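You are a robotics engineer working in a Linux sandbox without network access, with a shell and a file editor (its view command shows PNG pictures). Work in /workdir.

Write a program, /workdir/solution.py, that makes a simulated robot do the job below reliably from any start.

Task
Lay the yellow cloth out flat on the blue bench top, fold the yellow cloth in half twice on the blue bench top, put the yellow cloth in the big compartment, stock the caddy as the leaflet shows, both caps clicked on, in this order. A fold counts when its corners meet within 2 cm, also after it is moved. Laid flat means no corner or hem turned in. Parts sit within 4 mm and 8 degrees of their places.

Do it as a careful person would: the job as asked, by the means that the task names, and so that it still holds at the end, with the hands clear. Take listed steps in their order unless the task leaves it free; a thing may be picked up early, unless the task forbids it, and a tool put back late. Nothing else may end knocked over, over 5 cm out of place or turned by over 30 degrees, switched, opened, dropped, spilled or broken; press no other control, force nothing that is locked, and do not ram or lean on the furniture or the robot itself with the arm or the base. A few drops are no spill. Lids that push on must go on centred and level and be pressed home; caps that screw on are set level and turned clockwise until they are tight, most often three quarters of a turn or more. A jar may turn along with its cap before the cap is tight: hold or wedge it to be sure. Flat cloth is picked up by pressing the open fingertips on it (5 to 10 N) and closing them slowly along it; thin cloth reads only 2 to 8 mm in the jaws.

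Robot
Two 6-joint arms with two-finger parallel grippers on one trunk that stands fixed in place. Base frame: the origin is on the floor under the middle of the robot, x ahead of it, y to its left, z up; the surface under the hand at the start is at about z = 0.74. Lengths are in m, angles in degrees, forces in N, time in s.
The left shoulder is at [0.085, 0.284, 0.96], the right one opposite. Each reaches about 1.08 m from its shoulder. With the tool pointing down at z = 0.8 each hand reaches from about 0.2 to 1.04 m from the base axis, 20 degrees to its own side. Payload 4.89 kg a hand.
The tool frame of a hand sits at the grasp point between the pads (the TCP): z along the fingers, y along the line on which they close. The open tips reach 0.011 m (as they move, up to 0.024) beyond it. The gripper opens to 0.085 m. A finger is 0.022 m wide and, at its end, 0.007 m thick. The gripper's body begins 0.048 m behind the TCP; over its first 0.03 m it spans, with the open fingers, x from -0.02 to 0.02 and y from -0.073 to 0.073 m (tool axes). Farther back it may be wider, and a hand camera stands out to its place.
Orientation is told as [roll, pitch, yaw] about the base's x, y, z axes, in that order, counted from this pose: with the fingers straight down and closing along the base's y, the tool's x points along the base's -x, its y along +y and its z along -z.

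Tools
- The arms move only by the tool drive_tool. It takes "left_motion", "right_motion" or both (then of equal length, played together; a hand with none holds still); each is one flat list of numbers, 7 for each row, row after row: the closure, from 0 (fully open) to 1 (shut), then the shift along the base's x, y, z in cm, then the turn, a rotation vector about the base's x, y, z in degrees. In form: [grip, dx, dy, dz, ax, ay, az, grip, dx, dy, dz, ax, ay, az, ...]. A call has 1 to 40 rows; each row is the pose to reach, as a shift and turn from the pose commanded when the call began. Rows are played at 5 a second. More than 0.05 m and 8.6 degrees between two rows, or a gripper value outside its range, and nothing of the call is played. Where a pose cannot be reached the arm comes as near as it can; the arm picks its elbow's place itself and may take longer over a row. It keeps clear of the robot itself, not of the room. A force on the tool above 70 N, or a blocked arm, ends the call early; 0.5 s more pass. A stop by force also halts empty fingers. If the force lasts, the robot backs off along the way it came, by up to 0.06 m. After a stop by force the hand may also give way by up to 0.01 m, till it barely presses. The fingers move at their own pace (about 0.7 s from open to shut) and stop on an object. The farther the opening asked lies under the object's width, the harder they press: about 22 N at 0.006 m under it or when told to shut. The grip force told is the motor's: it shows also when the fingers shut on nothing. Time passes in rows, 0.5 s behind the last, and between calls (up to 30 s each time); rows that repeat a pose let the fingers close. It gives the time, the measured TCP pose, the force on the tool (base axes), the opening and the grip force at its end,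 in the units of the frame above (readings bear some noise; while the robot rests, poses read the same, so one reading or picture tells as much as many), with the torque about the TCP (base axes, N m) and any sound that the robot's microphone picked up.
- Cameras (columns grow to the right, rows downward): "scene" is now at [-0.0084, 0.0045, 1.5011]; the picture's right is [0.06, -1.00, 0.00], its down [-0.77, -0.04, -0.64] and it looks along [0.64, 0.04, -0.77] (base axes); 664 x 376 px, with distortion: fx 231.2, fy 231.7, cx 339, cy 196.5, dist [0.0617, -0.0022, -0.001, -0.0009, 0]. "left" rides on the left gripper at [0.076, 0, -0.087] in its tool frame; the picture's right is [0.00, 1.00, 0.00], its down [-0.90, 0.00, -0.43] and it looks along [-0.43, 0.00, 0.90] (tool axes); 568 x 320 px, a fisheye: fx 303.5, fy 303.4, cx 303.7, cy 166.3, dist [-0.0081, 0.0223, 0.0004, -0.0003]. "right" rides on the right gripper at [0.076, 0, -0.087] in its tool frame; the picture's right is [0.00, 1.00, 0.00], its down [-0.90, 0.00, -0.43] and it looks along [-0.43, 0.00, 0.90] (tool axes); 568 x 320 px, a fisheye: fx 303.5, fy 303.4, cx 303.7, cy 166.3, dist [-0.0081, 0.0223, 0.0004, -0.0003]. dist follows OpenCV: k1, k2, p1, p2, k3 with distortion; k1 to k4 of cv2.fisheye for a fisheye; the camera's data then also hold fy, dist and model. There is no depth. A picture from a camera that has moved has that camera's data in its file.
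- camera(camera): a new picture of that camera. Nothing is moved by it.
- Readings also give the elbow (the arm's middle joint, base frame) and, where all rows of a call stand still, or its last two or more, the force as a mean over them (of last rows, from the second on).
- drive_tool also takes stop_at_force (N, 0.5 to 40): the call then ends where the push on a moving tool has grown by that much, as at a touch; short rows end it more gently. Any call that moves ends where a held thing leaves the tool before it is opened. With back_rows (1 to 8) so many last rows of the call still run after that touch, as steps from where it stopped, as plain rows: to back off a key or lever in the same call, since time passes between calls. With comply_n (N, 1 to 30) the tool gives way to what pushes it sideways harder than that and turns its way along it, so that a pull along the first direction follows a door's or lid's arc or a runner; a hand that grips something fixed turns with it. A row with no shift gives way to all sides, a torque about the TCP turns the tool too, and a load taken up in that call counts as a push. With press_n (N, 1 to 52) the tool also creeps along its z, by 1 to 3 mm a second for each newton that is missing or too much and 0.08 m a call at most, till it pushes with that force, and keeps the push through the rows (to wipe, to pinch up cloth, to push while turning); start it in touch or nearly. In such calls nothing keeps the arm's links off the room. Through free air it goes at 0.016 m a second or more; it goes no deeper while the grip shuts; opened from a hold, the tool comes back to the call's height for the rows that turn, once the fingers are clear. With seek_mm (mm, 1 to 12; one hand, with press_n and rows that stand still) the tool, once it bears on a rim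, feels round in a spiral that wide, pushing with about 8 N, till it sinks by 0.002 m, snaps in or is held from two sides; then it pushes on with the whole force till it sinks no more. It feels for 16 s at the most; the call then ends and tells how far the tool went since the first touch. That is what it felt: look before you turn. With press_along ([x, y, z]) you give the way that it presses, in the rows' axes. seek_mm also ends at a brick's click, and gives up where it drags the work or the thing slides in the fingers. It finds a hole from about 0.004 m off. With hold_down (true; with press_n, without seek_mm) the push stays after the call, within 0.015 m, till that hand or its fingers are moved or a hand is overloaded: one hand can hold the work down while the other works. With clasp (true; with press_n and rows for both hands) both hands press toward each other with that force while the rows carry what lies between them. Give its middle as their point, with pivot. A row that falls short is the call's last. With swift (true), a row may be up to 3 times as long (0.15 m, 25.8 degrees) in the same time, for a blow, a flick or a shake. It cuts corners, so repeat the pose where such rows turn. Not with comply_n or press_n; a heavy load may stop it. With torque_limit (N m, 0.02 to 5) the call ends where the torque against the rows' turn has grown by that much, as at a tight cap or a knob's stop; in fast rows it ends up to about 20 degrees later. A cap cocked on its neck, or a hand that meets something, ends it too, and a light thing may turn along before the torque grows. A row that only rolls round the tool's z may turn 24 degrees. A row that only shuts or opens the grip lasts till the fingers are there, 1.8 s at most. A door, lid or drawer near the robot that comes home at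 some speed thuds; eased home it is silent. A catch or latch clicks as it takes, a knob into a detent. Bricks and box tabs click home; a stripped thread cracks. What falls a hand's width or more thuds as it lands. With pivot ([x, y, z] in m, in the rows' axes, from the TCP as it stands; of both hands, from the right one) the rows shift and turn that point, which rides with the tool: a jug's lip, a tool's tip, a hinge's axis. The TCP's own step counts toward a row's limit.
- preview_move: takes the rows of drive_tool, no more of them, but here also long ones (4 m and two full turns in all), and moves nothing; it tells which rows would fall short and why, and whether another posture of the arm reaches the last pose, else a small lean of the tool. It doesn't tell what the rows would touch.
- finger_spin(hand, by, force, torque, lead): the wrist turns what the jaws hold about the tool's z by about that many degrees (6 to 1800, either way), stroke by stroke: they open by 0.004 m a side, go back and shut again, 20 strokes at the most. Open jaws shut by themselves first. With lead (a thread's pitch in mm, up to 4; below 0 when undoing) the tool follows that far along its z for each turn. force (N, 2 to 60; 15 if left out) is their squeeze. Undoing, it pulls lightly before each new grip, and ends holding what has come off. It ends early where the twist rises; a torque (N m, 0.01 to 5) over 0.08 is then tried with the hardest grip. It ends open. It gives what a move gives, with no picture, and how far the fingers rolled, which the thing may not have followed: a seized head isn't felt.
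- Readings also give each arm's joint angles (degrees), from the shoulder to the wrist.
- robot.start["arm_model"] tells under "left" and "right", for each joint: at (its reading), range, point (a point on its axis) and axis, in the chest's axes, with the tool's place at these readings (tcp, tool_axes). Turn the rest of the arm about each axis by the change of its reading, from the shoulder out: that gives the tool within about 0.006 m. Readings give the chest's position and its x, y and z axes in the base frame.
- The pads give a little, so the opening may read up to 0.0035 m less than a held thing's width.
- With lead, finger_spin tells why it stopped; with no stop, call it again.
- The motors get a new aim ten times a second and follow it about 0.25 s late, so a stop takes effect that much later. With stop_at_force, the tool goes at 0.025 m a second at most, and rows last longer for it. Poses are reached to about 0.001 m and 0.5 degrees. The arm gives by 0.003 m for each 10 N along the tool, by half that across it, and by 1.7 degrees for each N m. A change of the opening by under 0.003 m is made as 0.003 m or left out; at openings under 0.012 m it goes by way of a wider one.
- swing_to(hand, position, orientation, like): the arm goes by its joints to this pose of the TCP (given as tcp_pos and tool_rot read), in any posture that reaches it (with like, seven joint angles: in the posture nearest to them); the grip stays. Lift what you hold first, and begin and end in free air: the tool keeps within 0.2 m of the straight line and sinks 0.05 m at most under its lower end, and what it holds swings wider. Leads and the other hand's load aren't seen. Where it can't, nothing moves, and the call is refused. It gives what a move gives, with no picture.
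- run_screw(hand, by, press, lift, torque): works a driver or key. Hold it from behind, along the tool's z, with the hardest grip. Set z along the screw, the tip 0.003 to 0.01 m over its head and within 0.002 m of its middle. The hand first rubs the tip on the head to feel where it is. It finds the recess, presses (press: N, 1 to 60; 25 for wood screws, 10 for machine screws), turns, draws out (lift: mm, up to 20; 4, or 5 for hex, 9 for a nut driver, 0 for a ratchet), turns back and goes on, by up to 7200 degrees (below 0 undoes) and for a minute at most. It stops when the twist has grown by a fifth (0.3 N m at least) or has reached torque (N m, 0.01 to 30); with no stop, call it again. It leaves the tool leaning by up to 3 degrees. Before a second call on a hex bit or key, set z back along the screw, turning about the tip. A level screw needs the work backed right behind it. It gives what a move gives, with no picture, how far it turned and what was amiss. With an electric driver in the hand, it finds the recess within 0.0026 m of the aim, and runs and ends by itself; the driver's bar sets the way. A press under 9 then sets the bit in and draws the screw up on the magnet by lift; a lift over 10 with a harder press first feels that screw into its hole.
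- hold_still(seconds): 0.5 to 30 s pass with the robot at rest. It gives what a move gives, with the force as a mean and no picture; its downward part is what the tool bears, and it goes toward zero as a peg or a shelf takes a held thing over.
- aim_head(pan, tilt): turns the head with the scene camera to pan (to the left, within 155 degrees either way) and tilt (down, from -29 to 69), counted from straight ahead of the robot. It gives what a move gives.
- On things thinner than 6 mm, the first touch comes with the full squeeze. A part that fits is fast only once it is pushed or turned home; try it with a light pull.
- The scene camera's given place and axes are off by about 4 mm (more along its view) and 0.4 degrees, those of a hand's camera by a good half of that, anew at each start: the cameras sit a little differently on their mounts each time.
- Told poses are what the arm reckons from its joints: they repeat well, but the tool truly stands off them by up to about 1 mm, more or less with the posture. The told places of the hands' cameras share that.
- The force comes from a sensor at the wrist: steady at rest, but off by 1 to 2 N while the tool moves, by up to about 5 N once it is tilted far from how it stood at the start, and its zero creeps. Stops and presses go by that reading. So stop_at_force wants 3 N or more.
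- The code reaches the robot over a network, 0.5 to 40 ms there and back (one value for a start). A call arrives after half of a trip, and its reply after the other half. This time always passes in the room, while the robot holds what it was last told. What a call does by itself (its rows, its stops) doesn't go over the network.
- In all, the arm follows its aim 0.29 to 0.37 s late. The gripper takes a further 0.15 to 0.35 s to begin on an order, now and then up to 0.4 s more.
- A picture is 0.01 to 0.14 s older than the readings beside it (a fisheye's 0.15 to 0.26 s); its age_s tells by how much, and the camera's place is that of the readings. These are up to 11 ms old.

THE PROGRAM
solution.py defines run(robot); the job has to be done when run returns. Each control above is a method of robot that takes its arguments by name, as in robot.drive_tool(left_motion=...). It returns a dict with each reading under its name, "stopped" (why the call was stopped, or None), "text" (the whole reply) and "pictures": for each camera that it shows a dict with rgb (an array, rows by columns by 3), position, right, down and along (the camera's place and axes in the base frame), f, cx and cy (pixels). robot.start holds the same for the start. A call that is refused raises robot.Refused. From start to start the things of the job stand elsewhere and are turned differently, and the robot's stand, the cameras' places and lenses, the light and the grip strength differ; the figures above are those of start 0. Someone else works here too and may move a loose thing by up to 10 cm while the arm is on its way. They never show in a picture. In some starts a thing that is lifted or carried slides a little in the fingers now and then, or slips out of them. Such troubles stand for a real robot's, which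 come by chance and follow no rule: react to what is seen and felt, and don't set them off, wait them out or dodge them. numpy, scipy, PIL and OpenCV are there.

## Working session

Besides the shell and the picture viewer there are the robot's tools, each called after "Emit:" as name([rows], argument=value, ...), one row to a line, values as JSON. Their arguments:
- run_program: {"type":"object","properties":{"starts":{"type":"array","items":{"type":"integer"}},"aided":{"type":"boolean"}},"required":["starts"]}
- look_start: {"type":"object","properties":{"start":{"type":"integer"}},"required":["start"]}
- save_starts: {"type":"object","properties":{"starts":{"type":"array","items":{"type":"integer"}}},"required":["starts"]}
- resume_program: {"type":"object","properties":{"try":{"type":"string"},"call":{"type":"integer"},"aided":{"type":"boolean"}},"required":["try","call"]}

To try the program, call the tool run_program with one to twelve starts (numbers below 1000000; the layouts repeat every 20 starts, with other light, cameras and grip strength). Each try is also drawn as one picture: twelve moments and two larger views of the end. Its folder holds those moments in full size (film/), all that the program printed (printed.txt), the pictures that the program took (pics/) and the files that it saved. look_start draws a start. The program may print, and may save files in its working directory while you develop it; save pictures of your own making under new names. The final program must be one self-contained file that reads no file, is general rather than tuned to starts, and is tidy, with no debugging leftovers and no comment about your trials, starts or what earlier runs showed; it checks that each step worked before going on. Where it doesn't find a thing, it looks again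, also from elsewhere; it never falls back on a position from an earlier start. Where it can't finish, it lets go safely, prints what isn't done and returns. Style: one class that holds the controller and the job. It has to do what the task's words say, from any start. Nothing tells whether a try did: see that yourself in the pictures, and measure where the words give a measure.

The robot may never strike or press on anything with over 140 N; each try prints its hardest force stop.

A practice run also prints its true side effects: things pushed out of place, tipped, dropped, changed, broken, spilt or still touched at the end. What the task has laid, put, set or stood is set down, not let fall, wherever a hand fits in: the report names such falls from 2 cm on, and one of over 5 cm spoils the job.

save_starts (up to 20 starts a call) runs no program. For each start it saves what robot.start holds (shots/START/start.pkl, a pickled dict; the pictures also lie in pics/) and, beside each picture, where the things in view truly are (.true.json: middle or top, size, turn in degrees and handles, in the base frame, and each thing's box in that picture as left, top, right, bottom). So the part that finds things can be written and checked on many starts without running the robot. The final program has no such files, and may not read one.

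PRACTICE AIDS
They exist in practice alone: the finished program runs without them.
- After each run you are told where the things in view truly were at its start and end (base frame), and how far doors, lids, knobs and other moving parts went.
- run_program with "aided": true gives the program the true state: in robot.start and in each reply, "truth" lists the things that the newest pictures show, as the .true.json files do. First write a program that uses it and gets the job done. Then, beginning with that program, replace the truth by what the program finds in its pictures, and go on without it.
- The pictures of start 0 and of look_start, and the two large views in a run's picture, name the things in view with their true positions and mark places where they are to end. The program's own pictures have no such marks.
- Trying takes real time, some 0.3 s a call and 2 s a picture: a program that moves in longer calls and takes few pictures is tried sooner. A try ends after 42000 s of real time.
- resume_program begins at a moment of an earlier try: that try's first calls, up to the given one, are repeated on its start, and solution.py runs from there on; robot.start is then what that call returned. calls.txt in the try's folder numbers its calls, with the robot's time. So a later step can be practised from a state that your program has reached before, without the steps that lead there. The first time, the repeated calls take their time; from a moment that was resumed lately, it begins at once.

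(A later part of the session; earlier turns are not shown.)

```bash
cd /workdir && cat src/00_head.py src/20_clothvis.py
```

```text
"""Lay out, fold and stow the yellow cloth, then stock the cleaning caddy."""
import itertools
import math
from types import SimpleNamespace

import cv2
import numpy as np
from scipy import ndimage, optimize
from scipy.spatial.transform import Rotation

HANDS = ("left", "right")
SIDE = {"left": 1, "right": -1}
UP = np.array([0.0, 0.0, 1.0])
BENCH_Z = 0.74

# The robot.
ARM_BASE = {"left": np.array([0.06, 0.42, 0.96]), "right": np.array([0.06, -0.42, 0.96])}
ARM_LENGTH, WRIST_ASIDE, WRIST_LINK, WRIST_RADIUS, TOOL_LENGTH = 0.817, 0.134, 0.1, 0.05, 0.242
FULL_OPENING = 0.085
TIP = 0.024                                      # shut fingertips beyond the TCP
CAMERA_AT = np.array([-0.076, 0.0, 0.087])       # from the TCP of a hand that points down
CAMERA_TILT = 25.4
PARKED = {hand: (np.array([0.42, 0.6 * SIDE[hand], 1.05]), Rotation.identity(), 0.0) for hand in HANDS}
CALIBRATION_STANDS = {"left": ((0.18, 0), (0.15, -80), (0.15, 80), (0.32, 0)), "right": ((0.18, 60), (0.32, 0), (0.2, -20))}

# The cloth.
CLOTH, CLOTH_THICK = 0.295, 0.00105
HEM_BITE = 0.035                                 # how much cloth a pinch at a single hem takes
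TOP_LAYER = 0.026                                # a pinch so narrow that it takes only the top layer
GATHER = 0.012                                   # slack that each hand makes before two pinches at pointed places
END_OPENING, END_BITE = 0.034, 0.027             # a pinch at the end of the halved cloth, and how much it takes
END_EASE = 0.012                                 # how far that pinch gives way as it lifts, so as not to drag the cloth
STRIP_HEADING, OVERHANG = 100, 0.030             # the halved cloth lies askew, one open corner out over the bench's edge
TRAIL = 0.131                                    # how far its open side ends behind the fingertips that draw it
SCOOP_TRACK = 0.017                              # how far a lower fingertip that goes in under a corner keeps from the edge
AXLE = 0.13                                      # how far behind the fingertips the folded cloth turns when it is drawn
LAYS = 28                                        # tries at laying it flat, in all
CURLED, DOG_EARED = 4, 10                        # leeways for a cloth that is flat but for curled tips, or for a turned corner
SURVEY_HEIGHT = 0.33                             # the least height from which it is looked at

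# Ways of laying the held cloth down: how far the fingertips are before their goal, how high, and how they lean back.
LAY_BY_POINTS = ((0.38, 0.32, 0), (0.38, 0.294, 0), (0.282, 0.27, 0), (0.13, 0.122, 0), (0.015, 0.015, 0), (0, 0.009, 0))
LAY_BY_HEM = ((0.315, 0.295, 0), (0.315, 0.269, 0), (0.257, 0.245, 0), (0.119, 0.111, 0), (0.015, 0.015, 0), (0, 0.005, 0))
LAY_BY_ONE_POINT = ((0.42, 0.43, 0), (0.39, 0.38, 0), (0.18, 0.17, 0), (0, 0.009, 0))
# Ways of a lower fingertip down past an overhanging corner, in under it and up: how far it is left of the cloth's side, how high,
# and how far it swings out from the bench, to unroll a drooping tip that clings to it.
HEM_SCOOP = ((0.014, 0.04, 0), (0.014, -0.052, 0), (-0.034, -0.052, -0.002), (-0.034, -0.035, -0.002),
             (-0.028, -0.012, 0.011), (-0.031, 0.002, 0.007))
FOLD_SCOOP = ((0.012, 0.03), (0.012, -0.02), (-0.013, -0.02), (-0.013, 0.007))
# The arc of the second fold: the share of the way, the fingertips' height, how far the right hand has rolled over,
# and how far the left one leans to let the right wrist pass.
FOLD_ARC = ((0.1, 0.04, 0, 6), (0.25, 0.085, 0, 12), (0.5, 0.108, 8, 14), (0.77, 0.075, 30, 10), (0.9, 0.036, 45, 4), (1, 0.009, 50, 0))

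# The caddy. Its own axes run from its middle toward the insert, and to the left of that.
CADDY_HALF, CADDY_RIM, CADDY_FLOOR = (0.16, 0.1), 0.773, 0.748
INSERT_AT, INSERT_HALF, INSERT_TOP = (0.0975, 0.0), (0.0565, 0.094), 0.77
COMPARTMENT_AT, COMPARTMENT_HALF = (-0.059, 0.0), 0.094
HOLES = {"dust puffer": (0.128, 0.06, 0.01512), "spray bottle": (0.072, 0.06, 0.01714),
         "swab tube": (0.128, 0.0, 0.01212), "key brush": (0.072, 0.0, 0.01212), "gel pot": (0.1, -0.062, 0.02507)}
TRAY_HALF, TRAY_RIM, TRAY_FLOOR = (0.18, 0.045), 0.752, 0.744


# Colours as the logarithms of red over green, blue over green and brightness (the insert has 180): means, spreads.
COLOURS = {
    "red": ((1.25, -0.04, 5.1), (0.35, 0.15, 0.6)), "black": ((0.0, 0.0, 3.75), (0.2, 0.12, 0.35)),
    "blue": ((-0.42, 0.57, 4.9), (0.17, 0.13, 0.7)), "sky": ((-0.42, 0.22, 5.05), (0.25, 0.15, 0.45)),
    "white": ((0.0, -0.01, 5.5), (0.08, 0.08, 0.45)), "purple": ((0.42, 0.66, 4.9), (0.18, 0.2, 0.7)),
    "orange": ((0.47, -0.86, 5.5), (0.15, 0.25, 0.5)), "green": ((-0.28, -0.21, 4.25), (0.16, 0.16, 0.4)),
    "brown": ((0.13, -0.085, 4.4), (0.06, 0.06, 0.3)), "steel": ((0.0, -0.02, 4.5), (0.12, 0.1, 0.5)),
}


def round_part(profile, rims, bands, mark, grip, squeeze=6, lean=0):
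    """A turned part, in mm: (height, radius) pairs, its sharp rims, where its colours end, its most telling spot,
    the height at which it is held with how far the fingers reach past that, and how they squeeze and lean."""
    heights, radii = np.array(profile, float).T / 1000
    return SimpleNamespace(
        heights=heights, radii=radii, height=heights[-1], rims=np.array(rims) / 1000, bands=bands,
        mark=mark / 1000, colour=next(name for top, name in bands if top >= mark),
        grip=grip[0] / 1000, depth=grip[1] / 1000, width=2 * np.interp(grip[0] / 1000, heights, radii),
        squeeze=squeeze / 1000, lean=lean)


# In the leaflet's order.
PARTS = {
    "dust puffer": round_part(
        [(0, 14), (25, 14), (32, 17.7), (40, 21), (50, 22.5), (60, 21), (68, 16.7), (74, 10.5), (77, 5.5), (82, 5), (112, 2)],
        [0], [(77, "red"), (112, "black")], mark=50, grip=(50, 14), squeeze=12, lean=28),
    "spray bottle": round_part(
        [(0, 16), (70, 16), (75, 14.3), (78, 11.5), (81, 11.5), (81.1, 9), (89, 9), (89.1, 6), (100, 6)],
        [0], [(78, "sky"), (100, "white")], mark=88, grip=(54, 10)),
    "spray cap": round_part([(0, 11), (24, 11)], [0, 24], [(24, "blue")], mark=15, grip=(18, 11)),
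    "swab tube": round_part([(0, 11), (70, 11), (70.1, 9.7), (79, 9.7)], [0], [(79, "white")], mark=72, grip=(52, 10)),
    "key brush": round_part(
        [(0, 10.7), (48, 10.7), (49, 10), (60, 10), (76, 13), (81, 11.5), (83, 8)],
        [0], [(48, "green"), (59, "steel"), (83, "brown")], mark=74, grip=(42, 11)),
    "tube cap": round_part([(0, 12), (16, 12)], [0, 16], [(16, "purple")], mark=11, grip=(11, 7)),
    "gel pot": round_part(
        [(0, 24), (30, 24), (30.1, 25), (44, 25)], [0, 30.1, 44], [(30, "steel"), (44, "orange")], mark=40, grip=(36, 7)),
}
CAP_SEATS = {"spray cap": ("spray bottle", 0.081), "tube cap": ("swab tube", 0.071)}


# ---------------------------------------------------------------- seeing the cloth

def yellowness(rgb):
    """Above 0 on yellow, about 0 on grey and below 0 on blue, whatever the brightness."""
    r, g, b = np.moveaxis(rgb, -1, 0)
    return (np.minimum(r, g) - b) / (r + g + b + 30)


def is_bench(rgb, blueness=0.055):
    r, g, b = np.moveaxis(rgb, -1, 0)
    return ((b - r) / (r + g + b + 30) > blueness) & (g > r) & (b > 25)


def cloth_mask(rgb, step):
    """The cloth in a picture from above with cells of this size."""
    smooth = cv2.GaussianBlur(rgb, (0, 0), max(0.5, 0.0008 / step))
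    yellow = yellowness(smooth)
    hue = smooth[..., 1] / (smooth[..., 0] + 1)
    parts = [m for m in blobs((yellow > 0.17) & (hue > 0.55), 0.0006 / step ** 2) if np.median(hue[m]) > 0.62]
    if not parts:
        return np.zeros(yellow.shape, bool)
    main = max(parts, key=lambda m: m.sum() * min(np.median(hue[m]) - 0.6, 0.1))
    near = grown(main, max(1, 0.003 / step))
    return ndimage.binary_fill_holes(main | (near & (yellow > 0.09)))


def outline(grid, mask):
    """The mask's outer edge, anticlockwise, with a point every millimetre."""
    found = cv2.findContours(mask.astype(np.uint8), cv2.RETR_EXTERNAL, cv2.CHAIN_APPROX_NONE)[0]
    edge = max(found, key=len)[:, 0, ::-1] * grid.step + grid.corner
    edge = ndimage.gaussian_filter1d(edge, 1.0, axis=0, mode="wrap")
    if np.sum(edge[:, 0] * np.roll(edge[:, 1], -1) - edge[:, 1] * np.roll(edge[:, 0], -1)) < 0:
        edge = edge[::-1]
    edge = np.vstack([edge, edge[:1]])
    run = np.r_[0, np.cumsum(np.linalg.norm(np.diff(edge, axis=0), axis=1))]
    marks = np.arange(0, run[-1], 0.001)
    return np.stack([np.interp(marks, run, edge[:, k]) for k in range(2)], -1)


def fit_line(points):
    """A line through the points: a point on it, its direction (first to last) and the worst miss."""
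    middle = points.mean(0)
    direction = np.linalg.eigh((points - middle).T @ (points - middle))[1][:, 1]
    direction = direction * np.sign(direction @ (points[-1] - points[0]) + 1e-12)
    return middle, direction, float(np.abs((points - middle) @ across(direction)).max())


def crossing(p, u, q, v):
    return p + u * ((q - p) @ across(v)) / (u @ across(v) + 1e-12)


def outline_corners(edge, bare):
    """The pointed places of an outline. bare(points) tells where the cloth is seen to end."""
    count, span = len(edge), 10
    back, forth = unit(np.roll(edge, span, 0) - edge), unit(np.roll(edge, -span, 0) - edge)
    angle = np.degrees(np.arctan2(forth[:, 0] * back[:, 1] - forth[:, 1] * back[:, 0], (back * forth).sum(1))) % 360
    outside = edge + 0.005 * unit((np.roll(edge, -2, 0) - np.roll(edge, 2, 0)) @ [[0, -1], [1, 0]])
    free = bare(outside) > 0.5
    corners = []
    for i in np.flatnonzero((angle < 140) & (angle <= ndimage.minimum_filter1d(angle, 17, mode="wrap"))):
        if free[(i + np.arange(-9, 10)) % count].mean() < 0.75:
            continue
        arms = []
        for side in (1, -1):
            points = edge[(i + side * np.arange(3, 28)) % count]
            length = 9
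            while length + 3 < len(points) and fit_line(points[:length + 3])[2] < 0.001 + 0.012 * length / 1000:
                length += 3
            arms.append(fit_line(points[:length])[:2])
        (p, u), (q, v) = arms
        opening = math.degrees(math.atan2(across(u) @ v, u @ v)) % 360
        tip = crossing(p, u, q, v) if 25 < opening < 155 else edge[i]
        blunt = float(np.linalg.norm(edge[(i + np.arange(-6, 7)) % count] - tip, axis=1).min())
        corners.append(SimpleNamespace(at=tip if blunt < 0.004 else edge[i], inward=unit(u + v), angle=opening))
    return corners


def picture_corners(view, grid):
    """The cloth's mask, where there is none for sure, and its outline's corners, as one picture shows them."""
    mask = cloth_mask(from_above(view, grid), grid.step)
    bare = (read_picture(view.valid, project(view, at_height(grid.xy, BENCH_Z))) > 0.9) & ~mask
    return mask, bare, outline_corners(outline(grid, mask), lambda p: read_map(grid, bare, p)) if mask.any() else []


def sight_lines_meet(first, p, second, q):
    """Where the lines from two cameras to points of the bench come closest, and how close."""
    u, v = unit(xyz(p, BENCH_Z) - first.origin), unit(xyz(q, BENCH_Z) - second.origin)
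    s, t = np.linalg.lstsq(np.stack([u, -v], 1), second.origin - first.origin, rcond=None)[0]
    a, b = first.origin + s * u, second.origin + t * v
    return (a + b) / 2, dist(a, b)


def see_cloth(views, centre):
    """The cloth's footprint and pointed places, with their heights, from two pictures."""
    grid = make_grid(centre, 0.3, 0.001)
    (mask_a, bare_a, corners_a), (mask_b, bare_b, corners_b) = (picture_corners(v, grid) for v in views)
    parts = blobs((mask_a | mask_b) & ~bare_a & ~bare_b, 1500)
    if not parts:
        return None
    pairs = []
    for a, b in itertools.product(corners_a, corners_b):
        point, miss = sight_lines_meet(views[0], a.at, views[1], b.at)
        height = point[2] - BENCH_Z
        if miss < 0.004 and -0.008 < height < 0.06 and a.inward @ b.inward > 0.75:
            pairs.append((miss + 0.05 * abs(height), a, b, point))
    corners, used = [], set()
    for _, a, b, point in sorted(pairs, key=lambda pair: pair[0]):
        if id(a) not in used and id(b) not in used:
            used |= {id(a), id(b)}
            corners.append(SimpleNamespace(at=point[:2], inward=unit(a.inward + b.inward),
                                           odds=true_corner_odds((a.angle + b.angle) / 2, point[2] - BENCH_Z)))
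    mask, edge = parts[0], outline(grid, parts[0])
    centre = grid.xy[mask].mean(0)
    for angle in range(0, 360, 30):
        tip = edge[np.argmax(edge @ way(angle))]
        if all(dist(tip, corner.at) > 0.03 for corner in corners):
            near = grid.xy[mask & (np.linalg.norm(grid.xy - tip, axis=-1) < 0.03)]
            corners.append(SimpleNamespace(at=tip, inward=unit(near.mean(0) - tip), odds=0.0))
    return SimpleNamespace(grid=grid, mask=mask, edge=edge, corners=corners, centre=centre, quad=fit_quad(edge),
                           spread=mask.sum() * (grid.step / CLOTH) ** 2, views=views)


def true_corner_odds(angle, height):
    """How likely a pointed place is one of the cloth's own corners: those tend to be sharp and to lie low."""
    return 1 / (1 + math.exp(0.055 * (angle - 90) + 260 * np.clip(height, 0, 0.012) - 1.1))


def fit_quad(edge):
    """Four straight sides for an outline: their corners, anticlockwise, and how far the outline strays from them."""
    corners = cv2.boxPoints(cv2.minAreaRect(np.float32(1000 * edge))).astype(float) / 1000
    if across(corners[1] - corners[0]) @ (corners[2] - corners[1]) < 0:
        corners = corners[::-1]
    for _ in range(2):
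        lines = []
        for a, b in zip(corners, np.roll(corners, -1, 0)):
            along, inward = seen_from(np.r_[a, heading(b - a)], edge).T
            points = edge[(np.abs(along / dist(a, b) - 0.5) < 0.4) & (np.abs(inward) < 0.03)]
            if len(points) < 0.5 * dist(a, b) / 0.001:
                return None
            lines.append(fit_line(points))
        corners = np.array([crossing(*before[:2], *line[:2]) for before, line in zip(lines[-1:] + lines, lines)])
    return SimpleNamespace(corners=corners, sides=np.linalg.norm(np.roll(corners, -1, 0) - corners, axis=1),
                           wavy=max(line[2] for line in lines),
                           blunt=np.linalg.norm(edge - corners[:, None], axis=-1).min(1))


def corners_from(cloth, facing):
    """The corners of the cloth's outline, anticlockwise, beginning with the side that faces a direction."""
    corners = cloth.quad.corners
    return np.roll(corners, -np.argmax(unit(np.roll(corners, -1, 0) - corners) @ across(facing)), 0)


def reach_of(cloth, start, direction, breadth=0.012):
    """Where the cloth ends on a track that leads from a place in a direction."""
    along, aside = seen_from(np.r_[start, heading(direction)], cloth.edge).T
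    return start + along[np.abs(aside) < max(breadth, np.abs(aside).min() + 0.004)].max() * direction


def drift_seen(view, end, direction):
    """How far the cloth's outline has gone in a direction from where it ended, as a picture shows it; nil where it doesn't."""
    track = np.arange(-0.016, 0.016, 0.0002)[:, None] * direction
    yellow = yellowness(read_picture(view.rgb, project(view, at_height(end + track, BENCH_Z + 0.002)))) > 0.1
    return track[np.flatnonzero(yellow).max()] if yellow.any() and not yellow[-1] else np.zeros(2)


def is_flat(cloth, leeway):
    """Tells if the cloth lies flat, no corner or hem turned in; the more leeway, the more its tips may curl.

    The left tips get less of it, for the second fold grips them and would turn a curl right over."""
    quad = cloth.quad
    if quad is None:
        return False
    curl = np.maximum(leeway - 3 * (quad.corners[:, 1] > cloth.centre[1]), 0)
    return (cloth.spread > 0.992 - 0.003 * leeway and quad.wavy < 0.0045 + 0.001 * leeway
            and quad.sides.min() > CLOTH - 0.007 - 0.001 * leeway and np.ptp(quad.sides) < 0.01 + 0.0008 * leeway
            and all(quad.blunt < 0.0065 + 0.0013 * curl))


def is_folded(cloth):
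    """Tells if the outline is about that of a cloth folded twice, however untidily."""
    return cloth.quad is not None and cloth.quad.wavy < 0.015 and np.abs(cloth.quad.sides - CLOTH / 2).max() < 0.04


def is_halved(cloth):
    """Tells if the outline is that of a cloth folded once. Its left end overhangs the bench and may droop;
    at its right end, corners that don't meet would leave a notch."""
    quad = cloth.quad
    if quad is None or quad.wavy > 0.014:
        return False
    excess = np.sort(quad.sides) - CLOTH * np.array([0.5, 0.5, 1, 1])
    notch = np.linalg.norm(cloth.edge - corners_from(cloth, way(90))[2], axis=1).min()
    return -0.02 < excess.min() and excess.max() < 0.017 and notch < 0.011


def is_quartered(cloth, raised=0.0):
    """Tells if the outline is as square and as small as corners that meet leave it; lying raised, it looks larger."""
    quad = cloth.quad
    return (quad is not None and quad.wavy < 0.007 and np.ptp(quad.sides) < 0.02
            and abs(quad.sides.max() / (1 + raised / SURVEY_HEIGHT) - CLOTH / 2) < 0.013)


def is_tidy(cloth):
    """Tells if the cloth is folded twice with its top layer smooth near the open corner; a tucked tip shows as a sharp shade."""
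    if not is_quartered(cloth):
        return False
    corner = corners_from(cloth, way(90))[2]
    grid = make_grid(corner, 0.09, 0.001)
    inside = ndimage.distance_transform_edt(read_map(cloth.grid, cloth.mask, grid.xy) > 0.5) * grid.step > 0.016
    inside &= np.linalg.norm(grid.xy - corner, axis=-1) < 0.06
    lights = [np.log1p(from_above(view, grid, BENCH_Z + 0.005)[..., :2].mean(-1)) for view in cloth.views]
    shades = [np.abs(ndimage.gaussian_filter(light, 1.5) - ndimage.gaussian_filter(light, 3.75)) for light in lights]
    return np.mean([shade[inside].max(initial=0) for shade in shades]) < 0.055


def runs_along(cloth, a, b):
    """The share of the straight line between two places that follows the cloth's outline."""
    line = np.linspace(a, b, 20)
    return float((np.linalg.norm(line[:, None] - cloth.edge[::3], axis=-1).min(1) < 0.009).mean())


def length_spanned(cloth, a, b):
    """The share of the cloth's length that lies between two places."""
    along = fit_line(cloth.edge)[1]
    return abs((a - b) @ along) / np.ptp(cloth.edge @ along)


def has_moved(cloth, view, spot):
    """Tells if a picture shows the cloth's outline near a spot elsewhere than it was."""
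    grid = make_grid(spot, 0.08, 0.002)
    top, was = from_above(view, grid, BENCH_Z + 0.003), read_map(cloth.grid, cloth.mask, grid.xy) > 0.5
    seen = read_picture(view.valid, project(view, at_height(grid.xy, BENCH_Z + 0.003))) > 0.9
    return bool(shrunk(seen & np.where(was, is_bench(top), yellowness(top) > 0.17), 3).sum() > 25)
```

```bash
cd /workdir && cat src/40_motion.py src/80_job.py; cat dev/x48.py; cat dev/common.py; cat build.sh
```

```text
class CaddyJob:
    """The controller of both arms and the job that they do."""

    def __init__(self, robot):
        self.robot = robot
        self.reading = robot.start
        self.pos, self.rot = {}, {}
        self.grip = {hand: closure(self.gap(hand)) if self.gap(hand) > 0.01 else 1.0 for hand in HANDS}
        for hand in HANDS:
            self.adopt_measured_pose(hand)
        self.clicks = 0
        self.trim = {hand: np.zeros(6) for hand in HANDS}
        self.white = None
        self.caddy = self.tray = None
        self.parts, self.stocked = {}, set()
        self.free_grid = make_grid((0.7, 0.0), (0.55, 0.8), 0.004)
        self.free = np.zeros(self.free_grid.shape, bool)
        self.zone = self.bench_edge = self.cloth_at = None
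        self.laid_toward, self.lays = np.zeros(2), iter(range(LAYS))

    # ------------------------------------------------------------ readings

    def gap(self, hand):
        return self.reading[hand + "_finger_gap"]

    def force(self, hand):
        return np.array(self.reading[hand + "_wrist_force"], float)

    def measured(self, hand):
        return (np.array(self.reading[hand + "_tcp_pos"], float),
                Rotation.from_euler("xyz", self.reading[hand + "_tool_rot"], degrees=True))

    def adopt_measured_pose(self, hand):
        """Take the commanded pose from the readings, allowing for how the arm gives under a push."""
        pos, self.rot[hand] = self.measured(hand)
        force, fingers = self.force(hand), self.rot[hand].apply(-UP)
        give = 0.00015 * (force + fingers * (force @ fingers))
        self.pos[hand] = pos - give if np.linalg.norm(force) > 2.5 else pos

    def look(self, camera):
        view = make_view(self.robot.camera(camera=camera)["pictures"][camera])
        if camera in HANDS:
            view = trimmed(view, self.trim[camera])
            view.valid = np.float32(~finger_shadow(view, *self.measured(camera), self.gap(camera)))
        if self.zone is None:
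            top = cv2.GaussianBlur(from_above(view, self.free_grid), (0, 0), 0.6)
            self.free |= is_bench(top) | grown(cloth_mask(top, self.free_grid.step), 2)
        return view

    # ------------------------------------------------------------ moving

    def motion(self, hand, rows):
        return [float(number) for grip, pos, rot in rows
                for number in (grip, *(100 * (pos - self.pos[hand])), *(rot * self.rot[hand].inv()).as_rotvec(degrees=True))]

    def drive(self, rows, **options):
        """Play rows of (closure, position, rotation) for one or both hands; tells if all were played."""
        count = max(map(len, rows.values()))
        for first in range(0, count, 40):
            motions = {}
            for hand, poses in rows.items():
                poses = (poses + poses[-1:] * count)[first:min(first + 40, count)]
                motions[hand + "_motion"] = self.motion(hand, poses)
                self.grip[hand], self.pos[hand], self.rot[hand] = poses[-1]
            self.reading = self.robot.drive_tool(**motions, **options)
            self.clicks += any(sound in str(self.reading.get("heard")) for sound in ("snap", "click"))
            cut_short = bool(self.reading["stopped"])
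            for hand in rows:
                pos, rot = self.measured(hand)
                off, turned = dist(pos, self.pos[hand]), math.degrees((rot * self.rot[hand].inv()).magnitude())
                loaded = np.linalg.norm(self.force(hand)) > 2.5
                cut_short |= "press_n" not in options and (off > 0.008 + 0.01 * loaded or turned > 4)
                cut_short |= "approached as far as" in self.reading["text"]
                if cut_short or "press_n" in options or (not loaded and (off > 0.0015 or turned > 0.8)):
                    self.adopt_measured_pose(hand)
            if cut_short:
                for hand in rows:
                    self.adopt_measured_pose(hand)
                return False
        return True

    def rows_through(self, stations, step=0.04):
        """Rows that lead the hands together through stations, each {hand: (position, rotation, closure)}."""
        now = {hand: (self.pos[hand], self.rot[hand], self.grip[hand]) for hand in set().union(*stations)}
        rows = {hand: [] for hand in now}
        for station in stations:
            goal = {hand: tuple(old if new is None else new
                                for old, new in itertools.zip_longest(now[hand], station.get(hand, ())))
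                    for hand in now}
            turn = {hand: (goal[hand][1] * now[hand][1].inv()).as_rotvec(degrees=True) for hand in now}
            count = max(math.ceil(max(dist(goal[hand][0], now[hand][0]) / step, np.linalg.norm(turn[hand]) / 8, 0.5))
                        for hand in now)
            for hand, share in itertools.product(now, np.arange(1, count + 1) / count):
                rows[hand].append((goal[hand][2], now[hand][0] + share * (goal[hand][0] - now[hand][0]),
                                   Rotation.from_rotvec(share * turn[hand], degrees=True) * now[hand][1]))
            now = goal
        return rows

    def follow(self, *stations, step=0.04, **options):
        """Lead the hands through stations; tells if they got to the last one."""
        return self.drive(self.rows_through(stations, step), **options)

    def move(self, hand, pos=None, rot=None, grip=None, **options):
        return self.follow({hand: (pos, rot, grip)}, **options)

    def route(self, goals, height):
        """Stations that take the hands up to a safe height, across and down to {hand: (position, rotation, closure)}."""
        stations = [{} for _ in range(4)]
        for hand, (pos, rot, *grip) in goals.items():
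            ends = [(xyz(p, max(p[2], height)), r) for p, r in ((self.pos[hand], self.rot[hand]), (pos, rot))]
            yaws = [wrap(yaw_of(r) - arm_heading(hand, p)) + arm_heading(hand, p) for p, r in ends]
            leans = [(yawed(-yaw) * r).as_rotvec() for yaw, (_, r) in zip(yaws, ends)]
            for station, share in zip(stations, np.linspace(0, 1, 4)):
                place, yaw, lean = ((1 - share) * a + share * b for a, b in ((ends[0][0], ends[1][0]), yaws, leans))
                turn = within_reach(hand, place, yawed(yaw) * Rotation.from_rotvec(lean))
                station[hand] = (place, turn, *grip) if share else (place, turn)
        return stations + [goals, goals]

    def can_follow(self, stations):
        """Tells if the arms can pass through stations without meeting each other or the body."""
        motions = {hand + "_motion": self.motion(hand, [(0.5, *station[hand][:2]) for station in stations]) for hand in stations[0]}
        return "fall short" not in self.robot.preview_move(**motions)["text"]

    def draw_back(self, hand, height):
        """Bring a hand a little toward its own shoulder, away from the other one and from the end of its reach."""
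        home = xyz(ARM_BASE[hand][:2] + [0.4, 0.0], max(self.pos[hand][2], height))
        gently = {"step": 0.01, "stop_at_force": 12}
        self.move(hand, self.pos[hand] + 0.02 * UP + 0.02 * unit(home - self.pos[hand]), **gently)
        self.move(hand, xyz(self.pos[hand], home[2]), **gently)
        self.move(hand, self.pos[hand] + min(0.15, dist(home, self.pos[hand])) * unit(home - self.pos[hand]), **gently)

    def travel(self, goals, height):
        """Take the hands to their goals over a safe height; where they are held up, draw back and try again."""
        if self.follow(*self.route(goals, height)):
            return True
        for hand in HANDS:
            self.draw_back(hand, height)
        return all(self.follow(*self.route({hand: goal}, height)) for hand, goal in goals.items())

    # ------------------------------------------------------------ the job

    def park(self, *hands):
        self.travel({hand: PARKED[hand] for hand in hands}, 0.95)

    def get_ready(self):
        """Find the things of the job and calibrate the hands' cameras; tells if the caddy was measured."""
        self.cloth_at = self.search_cloth()
        if not any(self.find_caddy() and self.calibrate("left") for _ in range(3)):
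            return False
        self.find_parts(list(PARTS))
        self.park("left")
        self.calibrate("right")
        return True

    def stock_caddy(self):
        """Stock the caddy in the leaflet's order; gives what isn't done."""
        self.park("right")
        self.find_caddy()
        self.find_parts(list(PARTS))
        return ["stocking the " + name for name in PARTS if not self.stock(name)]

    def run(self):
        undone = ["finding the caddy, and all that follows"]
        try:
            if self.get_ready():
                undone = ["folding and stowing the cloth", "stocking the caddy"]
                undone[:1] = self.put_cloth_away()
                undone[-1:] = self.stock_caddy()
            self.park(*HANDS)
        except self.robot.Refused as refusal:
            print("A call was refused:", refusal)
        print("Not done: " + "; ".join(undone) if undone else "The job is done.")
def setup(j,p):
    p.show=False; j.obstacles=lambda: np.array([[.6,.1,.77]])
    j.zone=np.array([j.pos['right'][0]+.15,j.pos['right'][1]+.03]); j.free[:]=True
    j.grip={'left':1.0,'right':1.0}
    return way(yaw_of(j.rot['left'])-90)
def note(j,p,t,cam='right'):
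    j.look(cam); log('RES',t,cs(p),mx(p),'top %.0f'%(1e3*(p.truth['yellow cloth']['top_z']-.74)),'F',f3(j.force('right'),1))
def survey(j,p,t):
    c=j.survey_cloth(); log('RES survey',t,f3(c.quad.sides*1e3,0) if c.quad else None,cs(p),mx(p)); return c

def smooth(j,p,end,outward,L=.07,G=.066,tilt=2,N=5,level=True):
    pin=end-L*outward
    rots=j.pinch_turns({'right':(pin+L/2*outward,outward,.06)})
    if not rots: log('RES no turn'); return
    rot=rots['right']; dip=.011*abs(rot.apply([1,0,0])[2])
    def row(gap,up=0,t=tilt):
        lean=leaned(yawed(0),outward,t)
        return xyz(pin,BENCH_Z+4*CLOTH_THICK+dip+up)+lean.apply(xyz(outward*gap/2,0)+tip_reach(gap)*rot.apply(UP)),lean*rot,closure(gap)
    j.travel({'right':row(.0145,.04)},.85)
    j.follow({'right':row(.0145,.003)},step=.008)
    gaps=np.linspace(.0145,G,1+math.floor((G-.0145)/.0033))
    rows=[row(.0145,.003)]*4+[row(g,.003) for g in gaps]+[row(G,.003)]+([row(G,.003,-1)]*3 if level else [])
    j.drive({'right':[(g,pos,r) for pos,r,g in rows]},press_n=N,press_along=[0,0,-1])
    note(j,p,'stroked')
    j.follow({'right':(j.pos['right']+.05*UP,)},step=.015)
    note(j,p,f'smoothed d {heading(outward):.0f} tilt {tilt} N {N}')
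def halved(j,p):
    p.show=True; j.obstacles=lambda: np.array([[.6,.3,.77]]); j.free[:]=True; j.zone=np.array([.5,-.3])
    j.look('right'); C=corners(p)[:,:2]
    j.cloth_at=(C.mean(0)+[.07,0],.3); j.zone=C.mean(0)+[.15,0]
    c=j.survey_cloth()
    j.bench_edge=p.truth['blue bench top']['top'][0]-.40
    log('RES edge',j.bench_edge,cs(p))
    watch2(j,p,pics=False)
    return c
def stroke(j,p,c,**k):
    far_left,near_left,near_right,far_right=corners_from(c,way(90))
    right,near=unit(near_right-near_left),unit(near_right-far_right)
    smooth(j,p,near_right,unit(right+.8*near),**k)
def two(p):
    C=corners(p); C=C[np.argsort(-C[:,1])[:2]] if not hasattr(p,'idx') else C[p.idx]
    return ''.join(f3(((c-[EDGE,Y0,.74])*[-1,1,1])*1000,0) for c in C)
def prep(j,p):
    global EDGE,Y0,HEM
    p.show=False; j.obstacles=lambda: np.array([[.6,.3,.77]]); j.free[:]=True
    j.look('right'); C=corners(p); p.idx=np.sort(np.argsort(-C[:,1])[:2])
    j.cloth_at=(C[:,:2].mean(0)+[.07,0],.3); j.zone=C[:,:2].mean(0)+[.15,0]
    cloth=j.survey_cloth()
    EDGE=j.bench_edge=p.truth['blue bench top']['top'][0]-.40
    far_left, near_left, near_right, far_right = corners_from(cloth, way(90))
    outward = unit(far_left + CLOTH / 2 * unit(near_left - far_left) - near_right); near = across(outward)
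    HEM = crossing(reach_of(cloth, far_left + .105 * near, outward, 0.008), near, np.array([j.bench_edge - SCOOP_TRACK, 0]), way(90)); Y0=HEM[1]
    log('RES start',f3(HEM),two(p),cs(p))
    j.travel({"left": (xyz(far_left + [0.06, 0.2], 1.0), yawed(heading(outward)+90))}, 1.0)
    return cloth
def st(aside,up,out,opening=.082,head=STRIP_HEADING,twist=12): return {'right':lower_tip_at(xyz(HEM+[-out,aside],BENCH_Z+up),scooping(way(head),52,twist),opening)}
def trial(j,p,name,path,leave=True):
    j.travel(st(*path[0]),.83)
    j.follow(st(*path[1]),step=.015,stop_at_force=8)
    for q in path[2:]:
        j.follow(st(*q),step=.005,stop_at_force=8); log('RES',name,q,two(p),f3(j.force('right'),1))
    j.look('right')
    if leave:
        j.follow(st(-.028,-.02,.002),st(-.026,-.046,0),st(.014,-.046,0),st(.014,.04,0),step=.012); log('RES',name,'left',two(p))
def fold_with(j,p,path,full=True):
    global HEM_SCOOP
    cloth=prep(j,p); HEM_SCOOP=path; hem_scoop.__defaults__=((0.082,),path)
    def scoop(hem):
        S=hem_scoop(hem); j.travel(S[0],.9); j.follow(S[1],step=.012,stop_at_force=8)
        for q,s in zip(path[2:],S[2:]):
            j.follow(s,step=.005,stop_at_force=8); log('RES',q,two(p),f3(j.force('right'),1))
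        j.follow(*hem_scoop(hem, (0.07, 0.058, 0.046, 0.035, 0.025, 0.015, 0.015, 0, 0), HEM_SCOOP[-1:]), step=0.02)
        log('RES shut %.1f'%(1e3*j.gap('right')),two(p),'tip',f3((j.tip_of('right')-[EDGE,Y0,.74])*[-1e3,1e3,1e3],0)); j.look('right')
        if not full: raise SystemExit
        return j.gap("right") > 1.6 * CLOTH_THICK
    j.scoop=scoop; ol=j.open_and_leave
    def leave(*a):
        log('RES held %.1f %.1f'%(1e3*j.gap('left'),1e3*j.gap('right')),cs(p),tips(j)); ol(*a)
    j.open_and_leave=leave
    j.fold_again(cloth); survey(j,p,'folded')
def exp(j,p): fold_with(j,p,HEM_SCOOP)
TN={'tube cap':'swab tube cap'}
def st(p,n):
    t=p.truth.get(TN.get(n,n))
    return f"{n}: {f3(np.array(t['centre'])*1000,0)} z{t['foot_top_z']} tilt {t['tilt']}" if t else n+' ?'
def spy(name, fmt=lambda r: ''):
    f=globals()[name]
    def g(*a,**k):
        t0=time.process_time(); r=f(*a,**k); log('   ..',name,fmt(r),'%.1fs'%(time.process_time()-t0)); return r
    globals()[name]=g
def spym(j,name,fmt=str):
    f=getattr(j,name)
    def g(*a,**k):
        r=f(*a,**k); log('  >',name,*[x for x in a if isinstance(x,str)],'->',fmt(r)); return r
    setattr(j,name,g)
def spread(p):
    if 'yellow cloth' not in p.truth: return ''
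    C=corners(p); D=np.linalg.norm(C[:,None]-C[None],axis=-1); return f3(D[np.triu_indices(4,1)]*1000,0)+' z'+f3((C[:,2]-.74)*1000,0)+' open %.2f'%p.truth['yellow cloth']['lies_open']
def near(p,q):
    if 'yellow cloth' not in p.truth: return f3(q*1000,0)
    d=np.linalg.norm(corners(p)[:,:2]-q,axis=1); return 'c%d+%.0f'%(d.argmin(),d.min()*1000)
def watch(j,p):
    def sv(c):
        if c is None: return None
        q=c.quad
        return '%.2f '%c.spread+('' if q is None else f3(q.sides*1000,0)+' wavy %.1f blunt %.1f '%(q.wavy*1000,q.blunt.max()*1000))+'| '+spread(p)
    spym(j,'survey_cloth',sv)
    spym(j,'choose_hold',lambda r:r and ' '.join(near(p,g[0])+'(%.0f)'%yaw_of(r[1][h]) for h,g in r[0].items())+(' whole' if r[3] else '')+(' far' if r[2][0]>0 else ' near'))
    spym(j,'pinch',lambda r:f'{r} {j.gap("left")*1000:.1f} {j.gap("right")*1000:.1f}')
    spym(j,'pull_taut',lambda r:'%.3f'%dist(j.tip_of('left'),j.tip_of('right')))
    spym(j,'lay_down',lambda r:f'{r} {j.gap("left")*1000:.1f} {j.gap("right")*1000:.1f}')
    spym(j,'choose_zone',lambda r:f3(j.zone)+' edge %.3f'%j.bench_edge)
    for n in ('shake_out','fold_once','fold_again','stow','lower_in','in_place','click_on','put_back','find_parts','carry_over','calibrate','find_caddy'): spym(j,n)
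    for n in ('pick_up','take_aim'): spym(j,n,lambda r:None if r is None else f3(r*1000,1))
    spy('fit_caddy',lambda r:f3(r[0],4)+f3(r[1]*1000,1)+'%.2f'%r[2]); spy('has_moved',str)
def restore(j,run):
    L=open(f'/workdir/runs/{run}/log.txt').read().split('\n'); import re
    fits=[[np.array(x.split(),float) for x in re.findall(r'\[([^\]]*)\]',l)] for l in L if '.. fit_caddy' in l]
    j.caddy=fits[1][0]; j.trim={'left':fits[1][1]/1000,'right':fits[2][1]/1000}
    j.zone=np.array([l for l in L if 'choose_zone ->' in l][0].split('[')[1].split(']')[0].split(),float); j.free[:]=True; j.bench_edge=float([l for l in L if 'choose_zone ->' in l][0].split()[-1])
def cs(p): return ''.join(f3((c-[0,0,.74])*1000,0) for c in corners(p))
def p_edge(run): return pickle.load(open(f'/workdir/runs/{run}/p034.pkl','rb'))['truth']['blue bench top']['top'][0]-0.392
def tips(j): return ' tips '+''.join(f3(j.tip_of(h)*1000-[0,0,740],0) for h in HANDS)
def mx(p): return ' max %.0f'%(1000*np.linalg.norm(corners(p)[:,None]-corners(p),axis=-1).max())
def watch2(j,p,pics=True):
    G=lambda:f'{j.gap("left")*1e3:.1f} {j.gap("right")*1e3:.1f} '
    spym(j,'feel_edge',lambda r:'RES edge %.1f'%(1000*(j.bench_edge-p.truth['blue bench top']['top'][0]+.39)) if 'blue bench top' in p.truth else j.bench_edge)
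    spym(j,'can_follow'); spy('drift_seen',lambda r:f3(r*1000,1)); sc=j.scoop; ol=j.open_and_leave; ca=j.carry
    def scoop(hem):
        log('RES hem',f3(hem*1000,0),'over',f3(np.sort(j.bench_edge-corners(p)[:,0])[2:]*1000,0)); r=sc(hem); log('RES scoop',r,G(),cs(p),tips(j))
        if pics: j.look('right')
        return r
    def leave(hands,o,on=(0,0)):
        if np.any(on) or j.tip_of('left')[1]>j.zone[1]+.3: log('RES held',G(),cs(p),mx(p),tips(j))
        if pics and np.any(on) and on[1]<-.01: j.look('left'); j.look('right')
        return ol(hands,o,on)
    def carry(*a,**k):
        if sys._getframe(1).f_code.co_name in('fold_again','stow'):
            log('RES lift',G(),cs(p),tips(j))
            if pics: j.look('left')
        return ca(*a,**k)
    j.scoop=scoop; j.open_and_leave=leave; j.carry=carry
#!/bin/sh
cd /workdir
cat src/*.py > solution.py
[ -n "$1" ] && cat dev/tail.py dev/common.py "$1" >> solution.py
python3 -m py_compile solution.py && echo built $(wc -l < solution.py) lines; date
```

```bash
cd /workdir && sed -n 226,252p src/50_cloth.py; grep -n "def hem_scoop" -A14 src/10_geom.py; grep -n "def lay_stations" -A14 src/10_geom.py; grep -n "def lower_tip_at" -A10 src/10_geom.py; cat dev/ed.py; cat dev/tail.py; cat dev/e52.py; ls runs | tail -40
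```

```text
    # ------------------------------------------------------------ laying the cloth flat

    def point_grasp(self, cloth, corner):
        """A pinch across a pointed place, short of its tip, where both fingers find cloth."""
        closing = across(corner.inward)
        for depth in np.arange(0.016 + 0.014 * (corner.odds > 0.2), 0.045, 0.002):
            spot = corner.at + depth * corner.inward
            if read_map(cloth.grid, cloth.mask, [spot + 0.024 * closing, spot - 0.024 * closing]).min() > 0.5:
                return spot, closing, 0.045
        return corner.at + 0.028 * corner.inward, closing, 0.06

    def hem_grasp(self, cloth, corner, other, outward):
        """A pinch across a straight piece of hem, near a corner but clear of its tip; None if there is no such piece."""
        line = unit(other - corner)
        along, out = (cloth.edge - corner) @ line, (cloth.edge - corner) @ outward
        for inset in np.arange(0.03, 0.075, 0.006):
            hem = out[(np.abs(out) < 0.04) & (np.abs(along - inset) < 0.011)]
            if len(hem) and np.ptp(hem) < 0.006:
                return corner + inset * line + (hem.max() - 0.015) * outward, outward, 0.04
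        return None

    def cloth_holds(self, cloth, tried, crosswise, stubborn):
        """Ways to hold the cloth with both hands: their worth, the grasps, the side's outward direction, if it is a hem.

        Of a cloth that is nearly spread, the hem is preferred that is likely to be turned, as the sides next to it are short.
        A corner that stays turned in is made to trail, best over the bench's edge and on the right."""
180:def hem_scoop(hem, openings=(0.082,), path=HEM_SCOOP):
181-    """The right hand's stations for getting in under the halved cloth's end."""
182-    return [{"right": lower_tip_at(xyz(hem + [-out, aside], BENCH_Z + up), scooping(way(STRIP_HEADING), 52, 12), opening)}
183-            for aside, up, out in path for opening in openings]
184-
185-
186-def fold_scoop(corner, middle, facing, lean):
187-    """The left hand's stations for getting in under the corner of the outer fold and along it to its middle."""
188-    tips = [xyz(corner + [0, aside], BENCH_Z + up) for aside, up in FOLD_SCOOP]
189-    dip = [{"left": lower_tip_at(tip, scooping(way(92), lean), 0.032 / math.sin(math.radians(lean)))} for tip in tips]
190-    return dip + [{"left": lower_tip_at(tips[-1] + xyz(middle - corner, 0), scooping(facing, lean), 0.045)}]
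191-
192-
193-# ---------------------------------------------------------------- cameras
194-
164:def lay_stations(ends, rots, forward, path, aside=0.0):
165-    """The hands' poses along a way of laying the cloth down, which leads forward to {hand: its end}."""
166-    return [{hand: tips_at(hand, xyz(end - back * forward + [0, aside], BENCH_Z + up), leaned(rots[hand], -forward, lean))
167-             for hand, end in ends.items()} for back, up, lean in path]
168-
169-
170-def scooping(facing, lean, twist=0):
171-    """The rotation of a hand that leans over and points at a side of the cloth; a twist raises its camera."""
172-    return leaned(yawed(heading(facing) - 90), -facing, lean) * yawed(twist)
173-
174-
175-def lower_tip_at(tip, rot, opening):
176-    """The pose and closure of a scooping hand that has its lower fingertip at a place."""
177-    return tip + rot.apply([0, -max(opening, 0.006) / 2, tip_reach(max(opening, 0.011))]), rot, closure(opening)
178-
175:def lower_tip_at(tip, rot, opening):
176-    """The pose and closure of a scooping hand that has its lower fingertip at a place."""
177-    return tip + rot.apply([0, -max(opening, 0.006) / 2, tip_reach(max(opening, 0.011))]), rot, closure(opening)
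178-
179-
180-def hem_scoop(hem, openings=(0.082,), path=HEM_SCOOP):
181-    """The right hand's stations for getting in under the halved cloth's end."""
182-    return [{"right": lower_tip_at(xyz(hem + [-out, aside], BENCH_Z + up), scooping(way(STRIP_HEADING), 52, 12), opening)}
183-            for aside, up, out in path for opening in openings]
184-
185-
def sub(path, a, b):
    s=open(path).read(); assert s.count(a)==1,(path,a,s.count(a)); open(path,'w').write(s.replace(a,b))
def between(path, a, b, new):
    s=open(path).read(); i=s.index(a); j=s.index(b,i+1); open(path,'w').write(s[:i]+new+s[j:])
H,G,V,M,C,K,J=('/workdir/src/'+f for f in ('00_head.py','10_geom.py','20_clothvis.py','40_motion.py','50_cloth.py','60_stock.py','80_job.py'))


# ================= DEV ONLY =================
import os, time, sys, pickle, traceback
START = int(os.getcwd().split('start')[-1]) if 'start' in os.getcwd() else 0
LOG = open('log.txt', 'w', buffering=1) if 'runs' in os.getcwd() else sys.stdout
def log(*a): print(*a, file=LOG)
def f3(v, n=3): return '[' + ' '.join(f'{x:.{n}f}' for x in np.ravel(v)) + ']'
class Proxy:
    def __init__(s, r):
        s.r = r; s.start = r.start; s.Refused = r.Refused; s.n = 0; s.truth = {}; s.keep(r.start); s.t0 = time.time(); s.npic = 0; s.last = None; s.lc = ''; s.show = True
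    def keep(s, rep):
        for t in rep.get('truth', []) or []: s.truth[t['name']] = t
    def cloth(s):
        t = s.truth.get('yellow cloth')
        if not t: return ''
        c = np.array(t['own_corners']); c[:, 2] -= 0.74
        return 'cloth ' + ''.join(f3(x * 1000, 0) for x in c) + f" open {t['lies_open']} top {1000*(t['top_z']-.74):.0f}"
    def __getattr__(s, name):
        def call(**kw):
            rep = getattr(s.r, name)(**kw); s.n += 1; s.keep(rep)
            who = sys._getframe(1); names = []
            while who:
                if who.f_code.co_name not in ('drive', 'follow', 'move', 'run', '<module>', 'look', '<listcomp>', '<genexpr>', 'exp', 'g', 'travel', 'carry') and 'solution' in who.f_code.co_filename: names.append(who.f_code.co_name)
                who = who.f_back
            tag = '<'.join(names[:2])
            if name == 'camera':
                s.npic += 1
                pickle.dump(dict(pic=rep['pictures'][kw['camera']], cam=kw['camera'], truth=dict(s.truth), tag=tag, reading=getattr(s,'last',None)), open(f'p{s.n:03d}.pkl', 'wb'))
                log(f'#{s.n} camera {kw["camera"]} {tag}')
            elif 't' in rep:
                s.last = {k: v for k, v in rep.items() if k not in ('pictures', 'truth', 'text')}
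                hs = [h for h in HANDS if h + '_motion' in kw or kw.get('hand') == h] or list(HANDS)
                extra = [f'{k}: {str(v)[:110]}' for k, v in rep.items() if k not in s.start and k not in ('truth', 'pictures') and 'joints allow' not in k and 'mean force' not in k]
                log(f'#{s.n} t{rep["t"]} {tag}', *[f'{h[0].upper()}{f3(rep[h+"_tcp_pos"],4)}{f3(rep[h+"_tool_rot"],0)} F{f3(rep[h+"_wrist_force"],1)} T{f3(rep[h+"_ft_torque"],2)} g{1000*rep[h+"_finger_gap"]:.1f}/{rep[h+"_grasp_force"]:.0f}' for h in hs],
                    ('STOP ' + rep['stopped'][:90]) if rep['stopped'] else '', *extra)
                c = s.cloth()
                if c != getattr(s, 'lc', '') and getattr(s,'show',True): log('      ', c)
                s.lc = c
            return rep
        return call
def run(robot):
    p = Proxy(robot); job = CaddyJob(p)
    try: exp(job, p)
    except Exception: log(traceback.format_exc()); print(traceback.format_exc()[-90:])
    log('wall', round(time.time() - p.t0))
RUN = int(os.path.basename(os.getcwd())[:3]) if 'runs' in os.getcwd() else 0
def corners(p): return np.array(p.truth['yellow cloth']['own_corners'])
def pinch2(j, G, opening, press=7, slow=0, h=0.83):
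    j.travel({k:(xyz(at,BENCH_Z+TIP+0.015),yawed(y),closure(opening)) for k,(at,y) in G.items()},h)
    j.follow({k:(xyz(at,BENCH_Z+TIP+0.003-0.011*(opening/0.085)**2.5),) for k,(at,y) in G.items()},step=0.005)
    seq=[opening,opening]+(list(np.arange(opening-slow,0.0135,-slow)) if slow else [])+[0,0]
    j.drive({k:[(closure(o),j.pos[k],j.rot[k]) for o in seq] for k in G},press_n=press)
exec(open('/workdir/dev/off.py').read())
import re
A=[]
for run in sorted(os.path.basename(d) for k in ('048','051','062','064','065') for d in glob.glob(f'/workdir/runs/{k}_*')):
    L=open(f'/workdir/runs/{run}/log.txt').read().split('\n'); last=None; seq=[]
    for l in L:
        m=re.match(r'#(\d+) camera',l)
        if m: last=int(m[1])
        if '> survey_cloth ->' in l: seq.append(('s',last,l))
        for n in ('fold_once','fold_again','stow'):
            if f'> {n} ->' in l: seq.append((n,last,l))
    for i in range(len(seq)-2):
        if [s[0] for s in seq[i:i+3]]==['s','fold_once','s']:
            try: T=[np.array(pickle.load(open(f'/workdir/runs/{run}/p{seq[i+k][1]:03d}.pkl','rb'))['truth']['yellow cloth']['own_corners']) for k in (0,2)]
            except Exception as e: continue
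            F,H=T; c=F.mean(0); d=(F-c)[:,:2]
            order=[int(np.argmax(d@v)) for v in ([1,1],[-1,1],[-1,-1],[1,-1])]
            F,H=F[order],H[order]
            if dist(H[2],H[3])>.1: continue
            o=way(100); fr=lambda v:np.array([v[:2]@across(o),-v[:2]@o])*1e3
            r,l=fr(H[2]-H[3]),fr(H[1]-H[0]); A.append(np.r_[r,l])
            print(run[1:3],run[9:].rjust(3),'top-bottom (longer,right) R',f3(r,0).ljust(9),'L',f3(l,0).ljust(9),'sides',f3(np.linalg.norm(F-np.roll(F,-1,0),axis=1)*1e3,0))
A=np.array(A); print(np.median(A,0),A.std(0), np.median(A[-24:],0),A[-24:].std(0))
072_start211
073_start211
074_start211
075_start201
076_start211
077_start211
078_start211
079_start202
080_start202
081_start201
082_start212
082_start213
082_start214
082_start215
082_start216
082_start217
082_start218
082_start219
082_start220
082_start221
082_start222
082_start223
083_start217
084_start217
085_start220
086_start220
087_start220
088_start223
089_start224
089_start225
089_start226
089_start227
089_start228
089_start229
089_start230
089_start231
089_start232
089_start233
089_start234
089_start235
```

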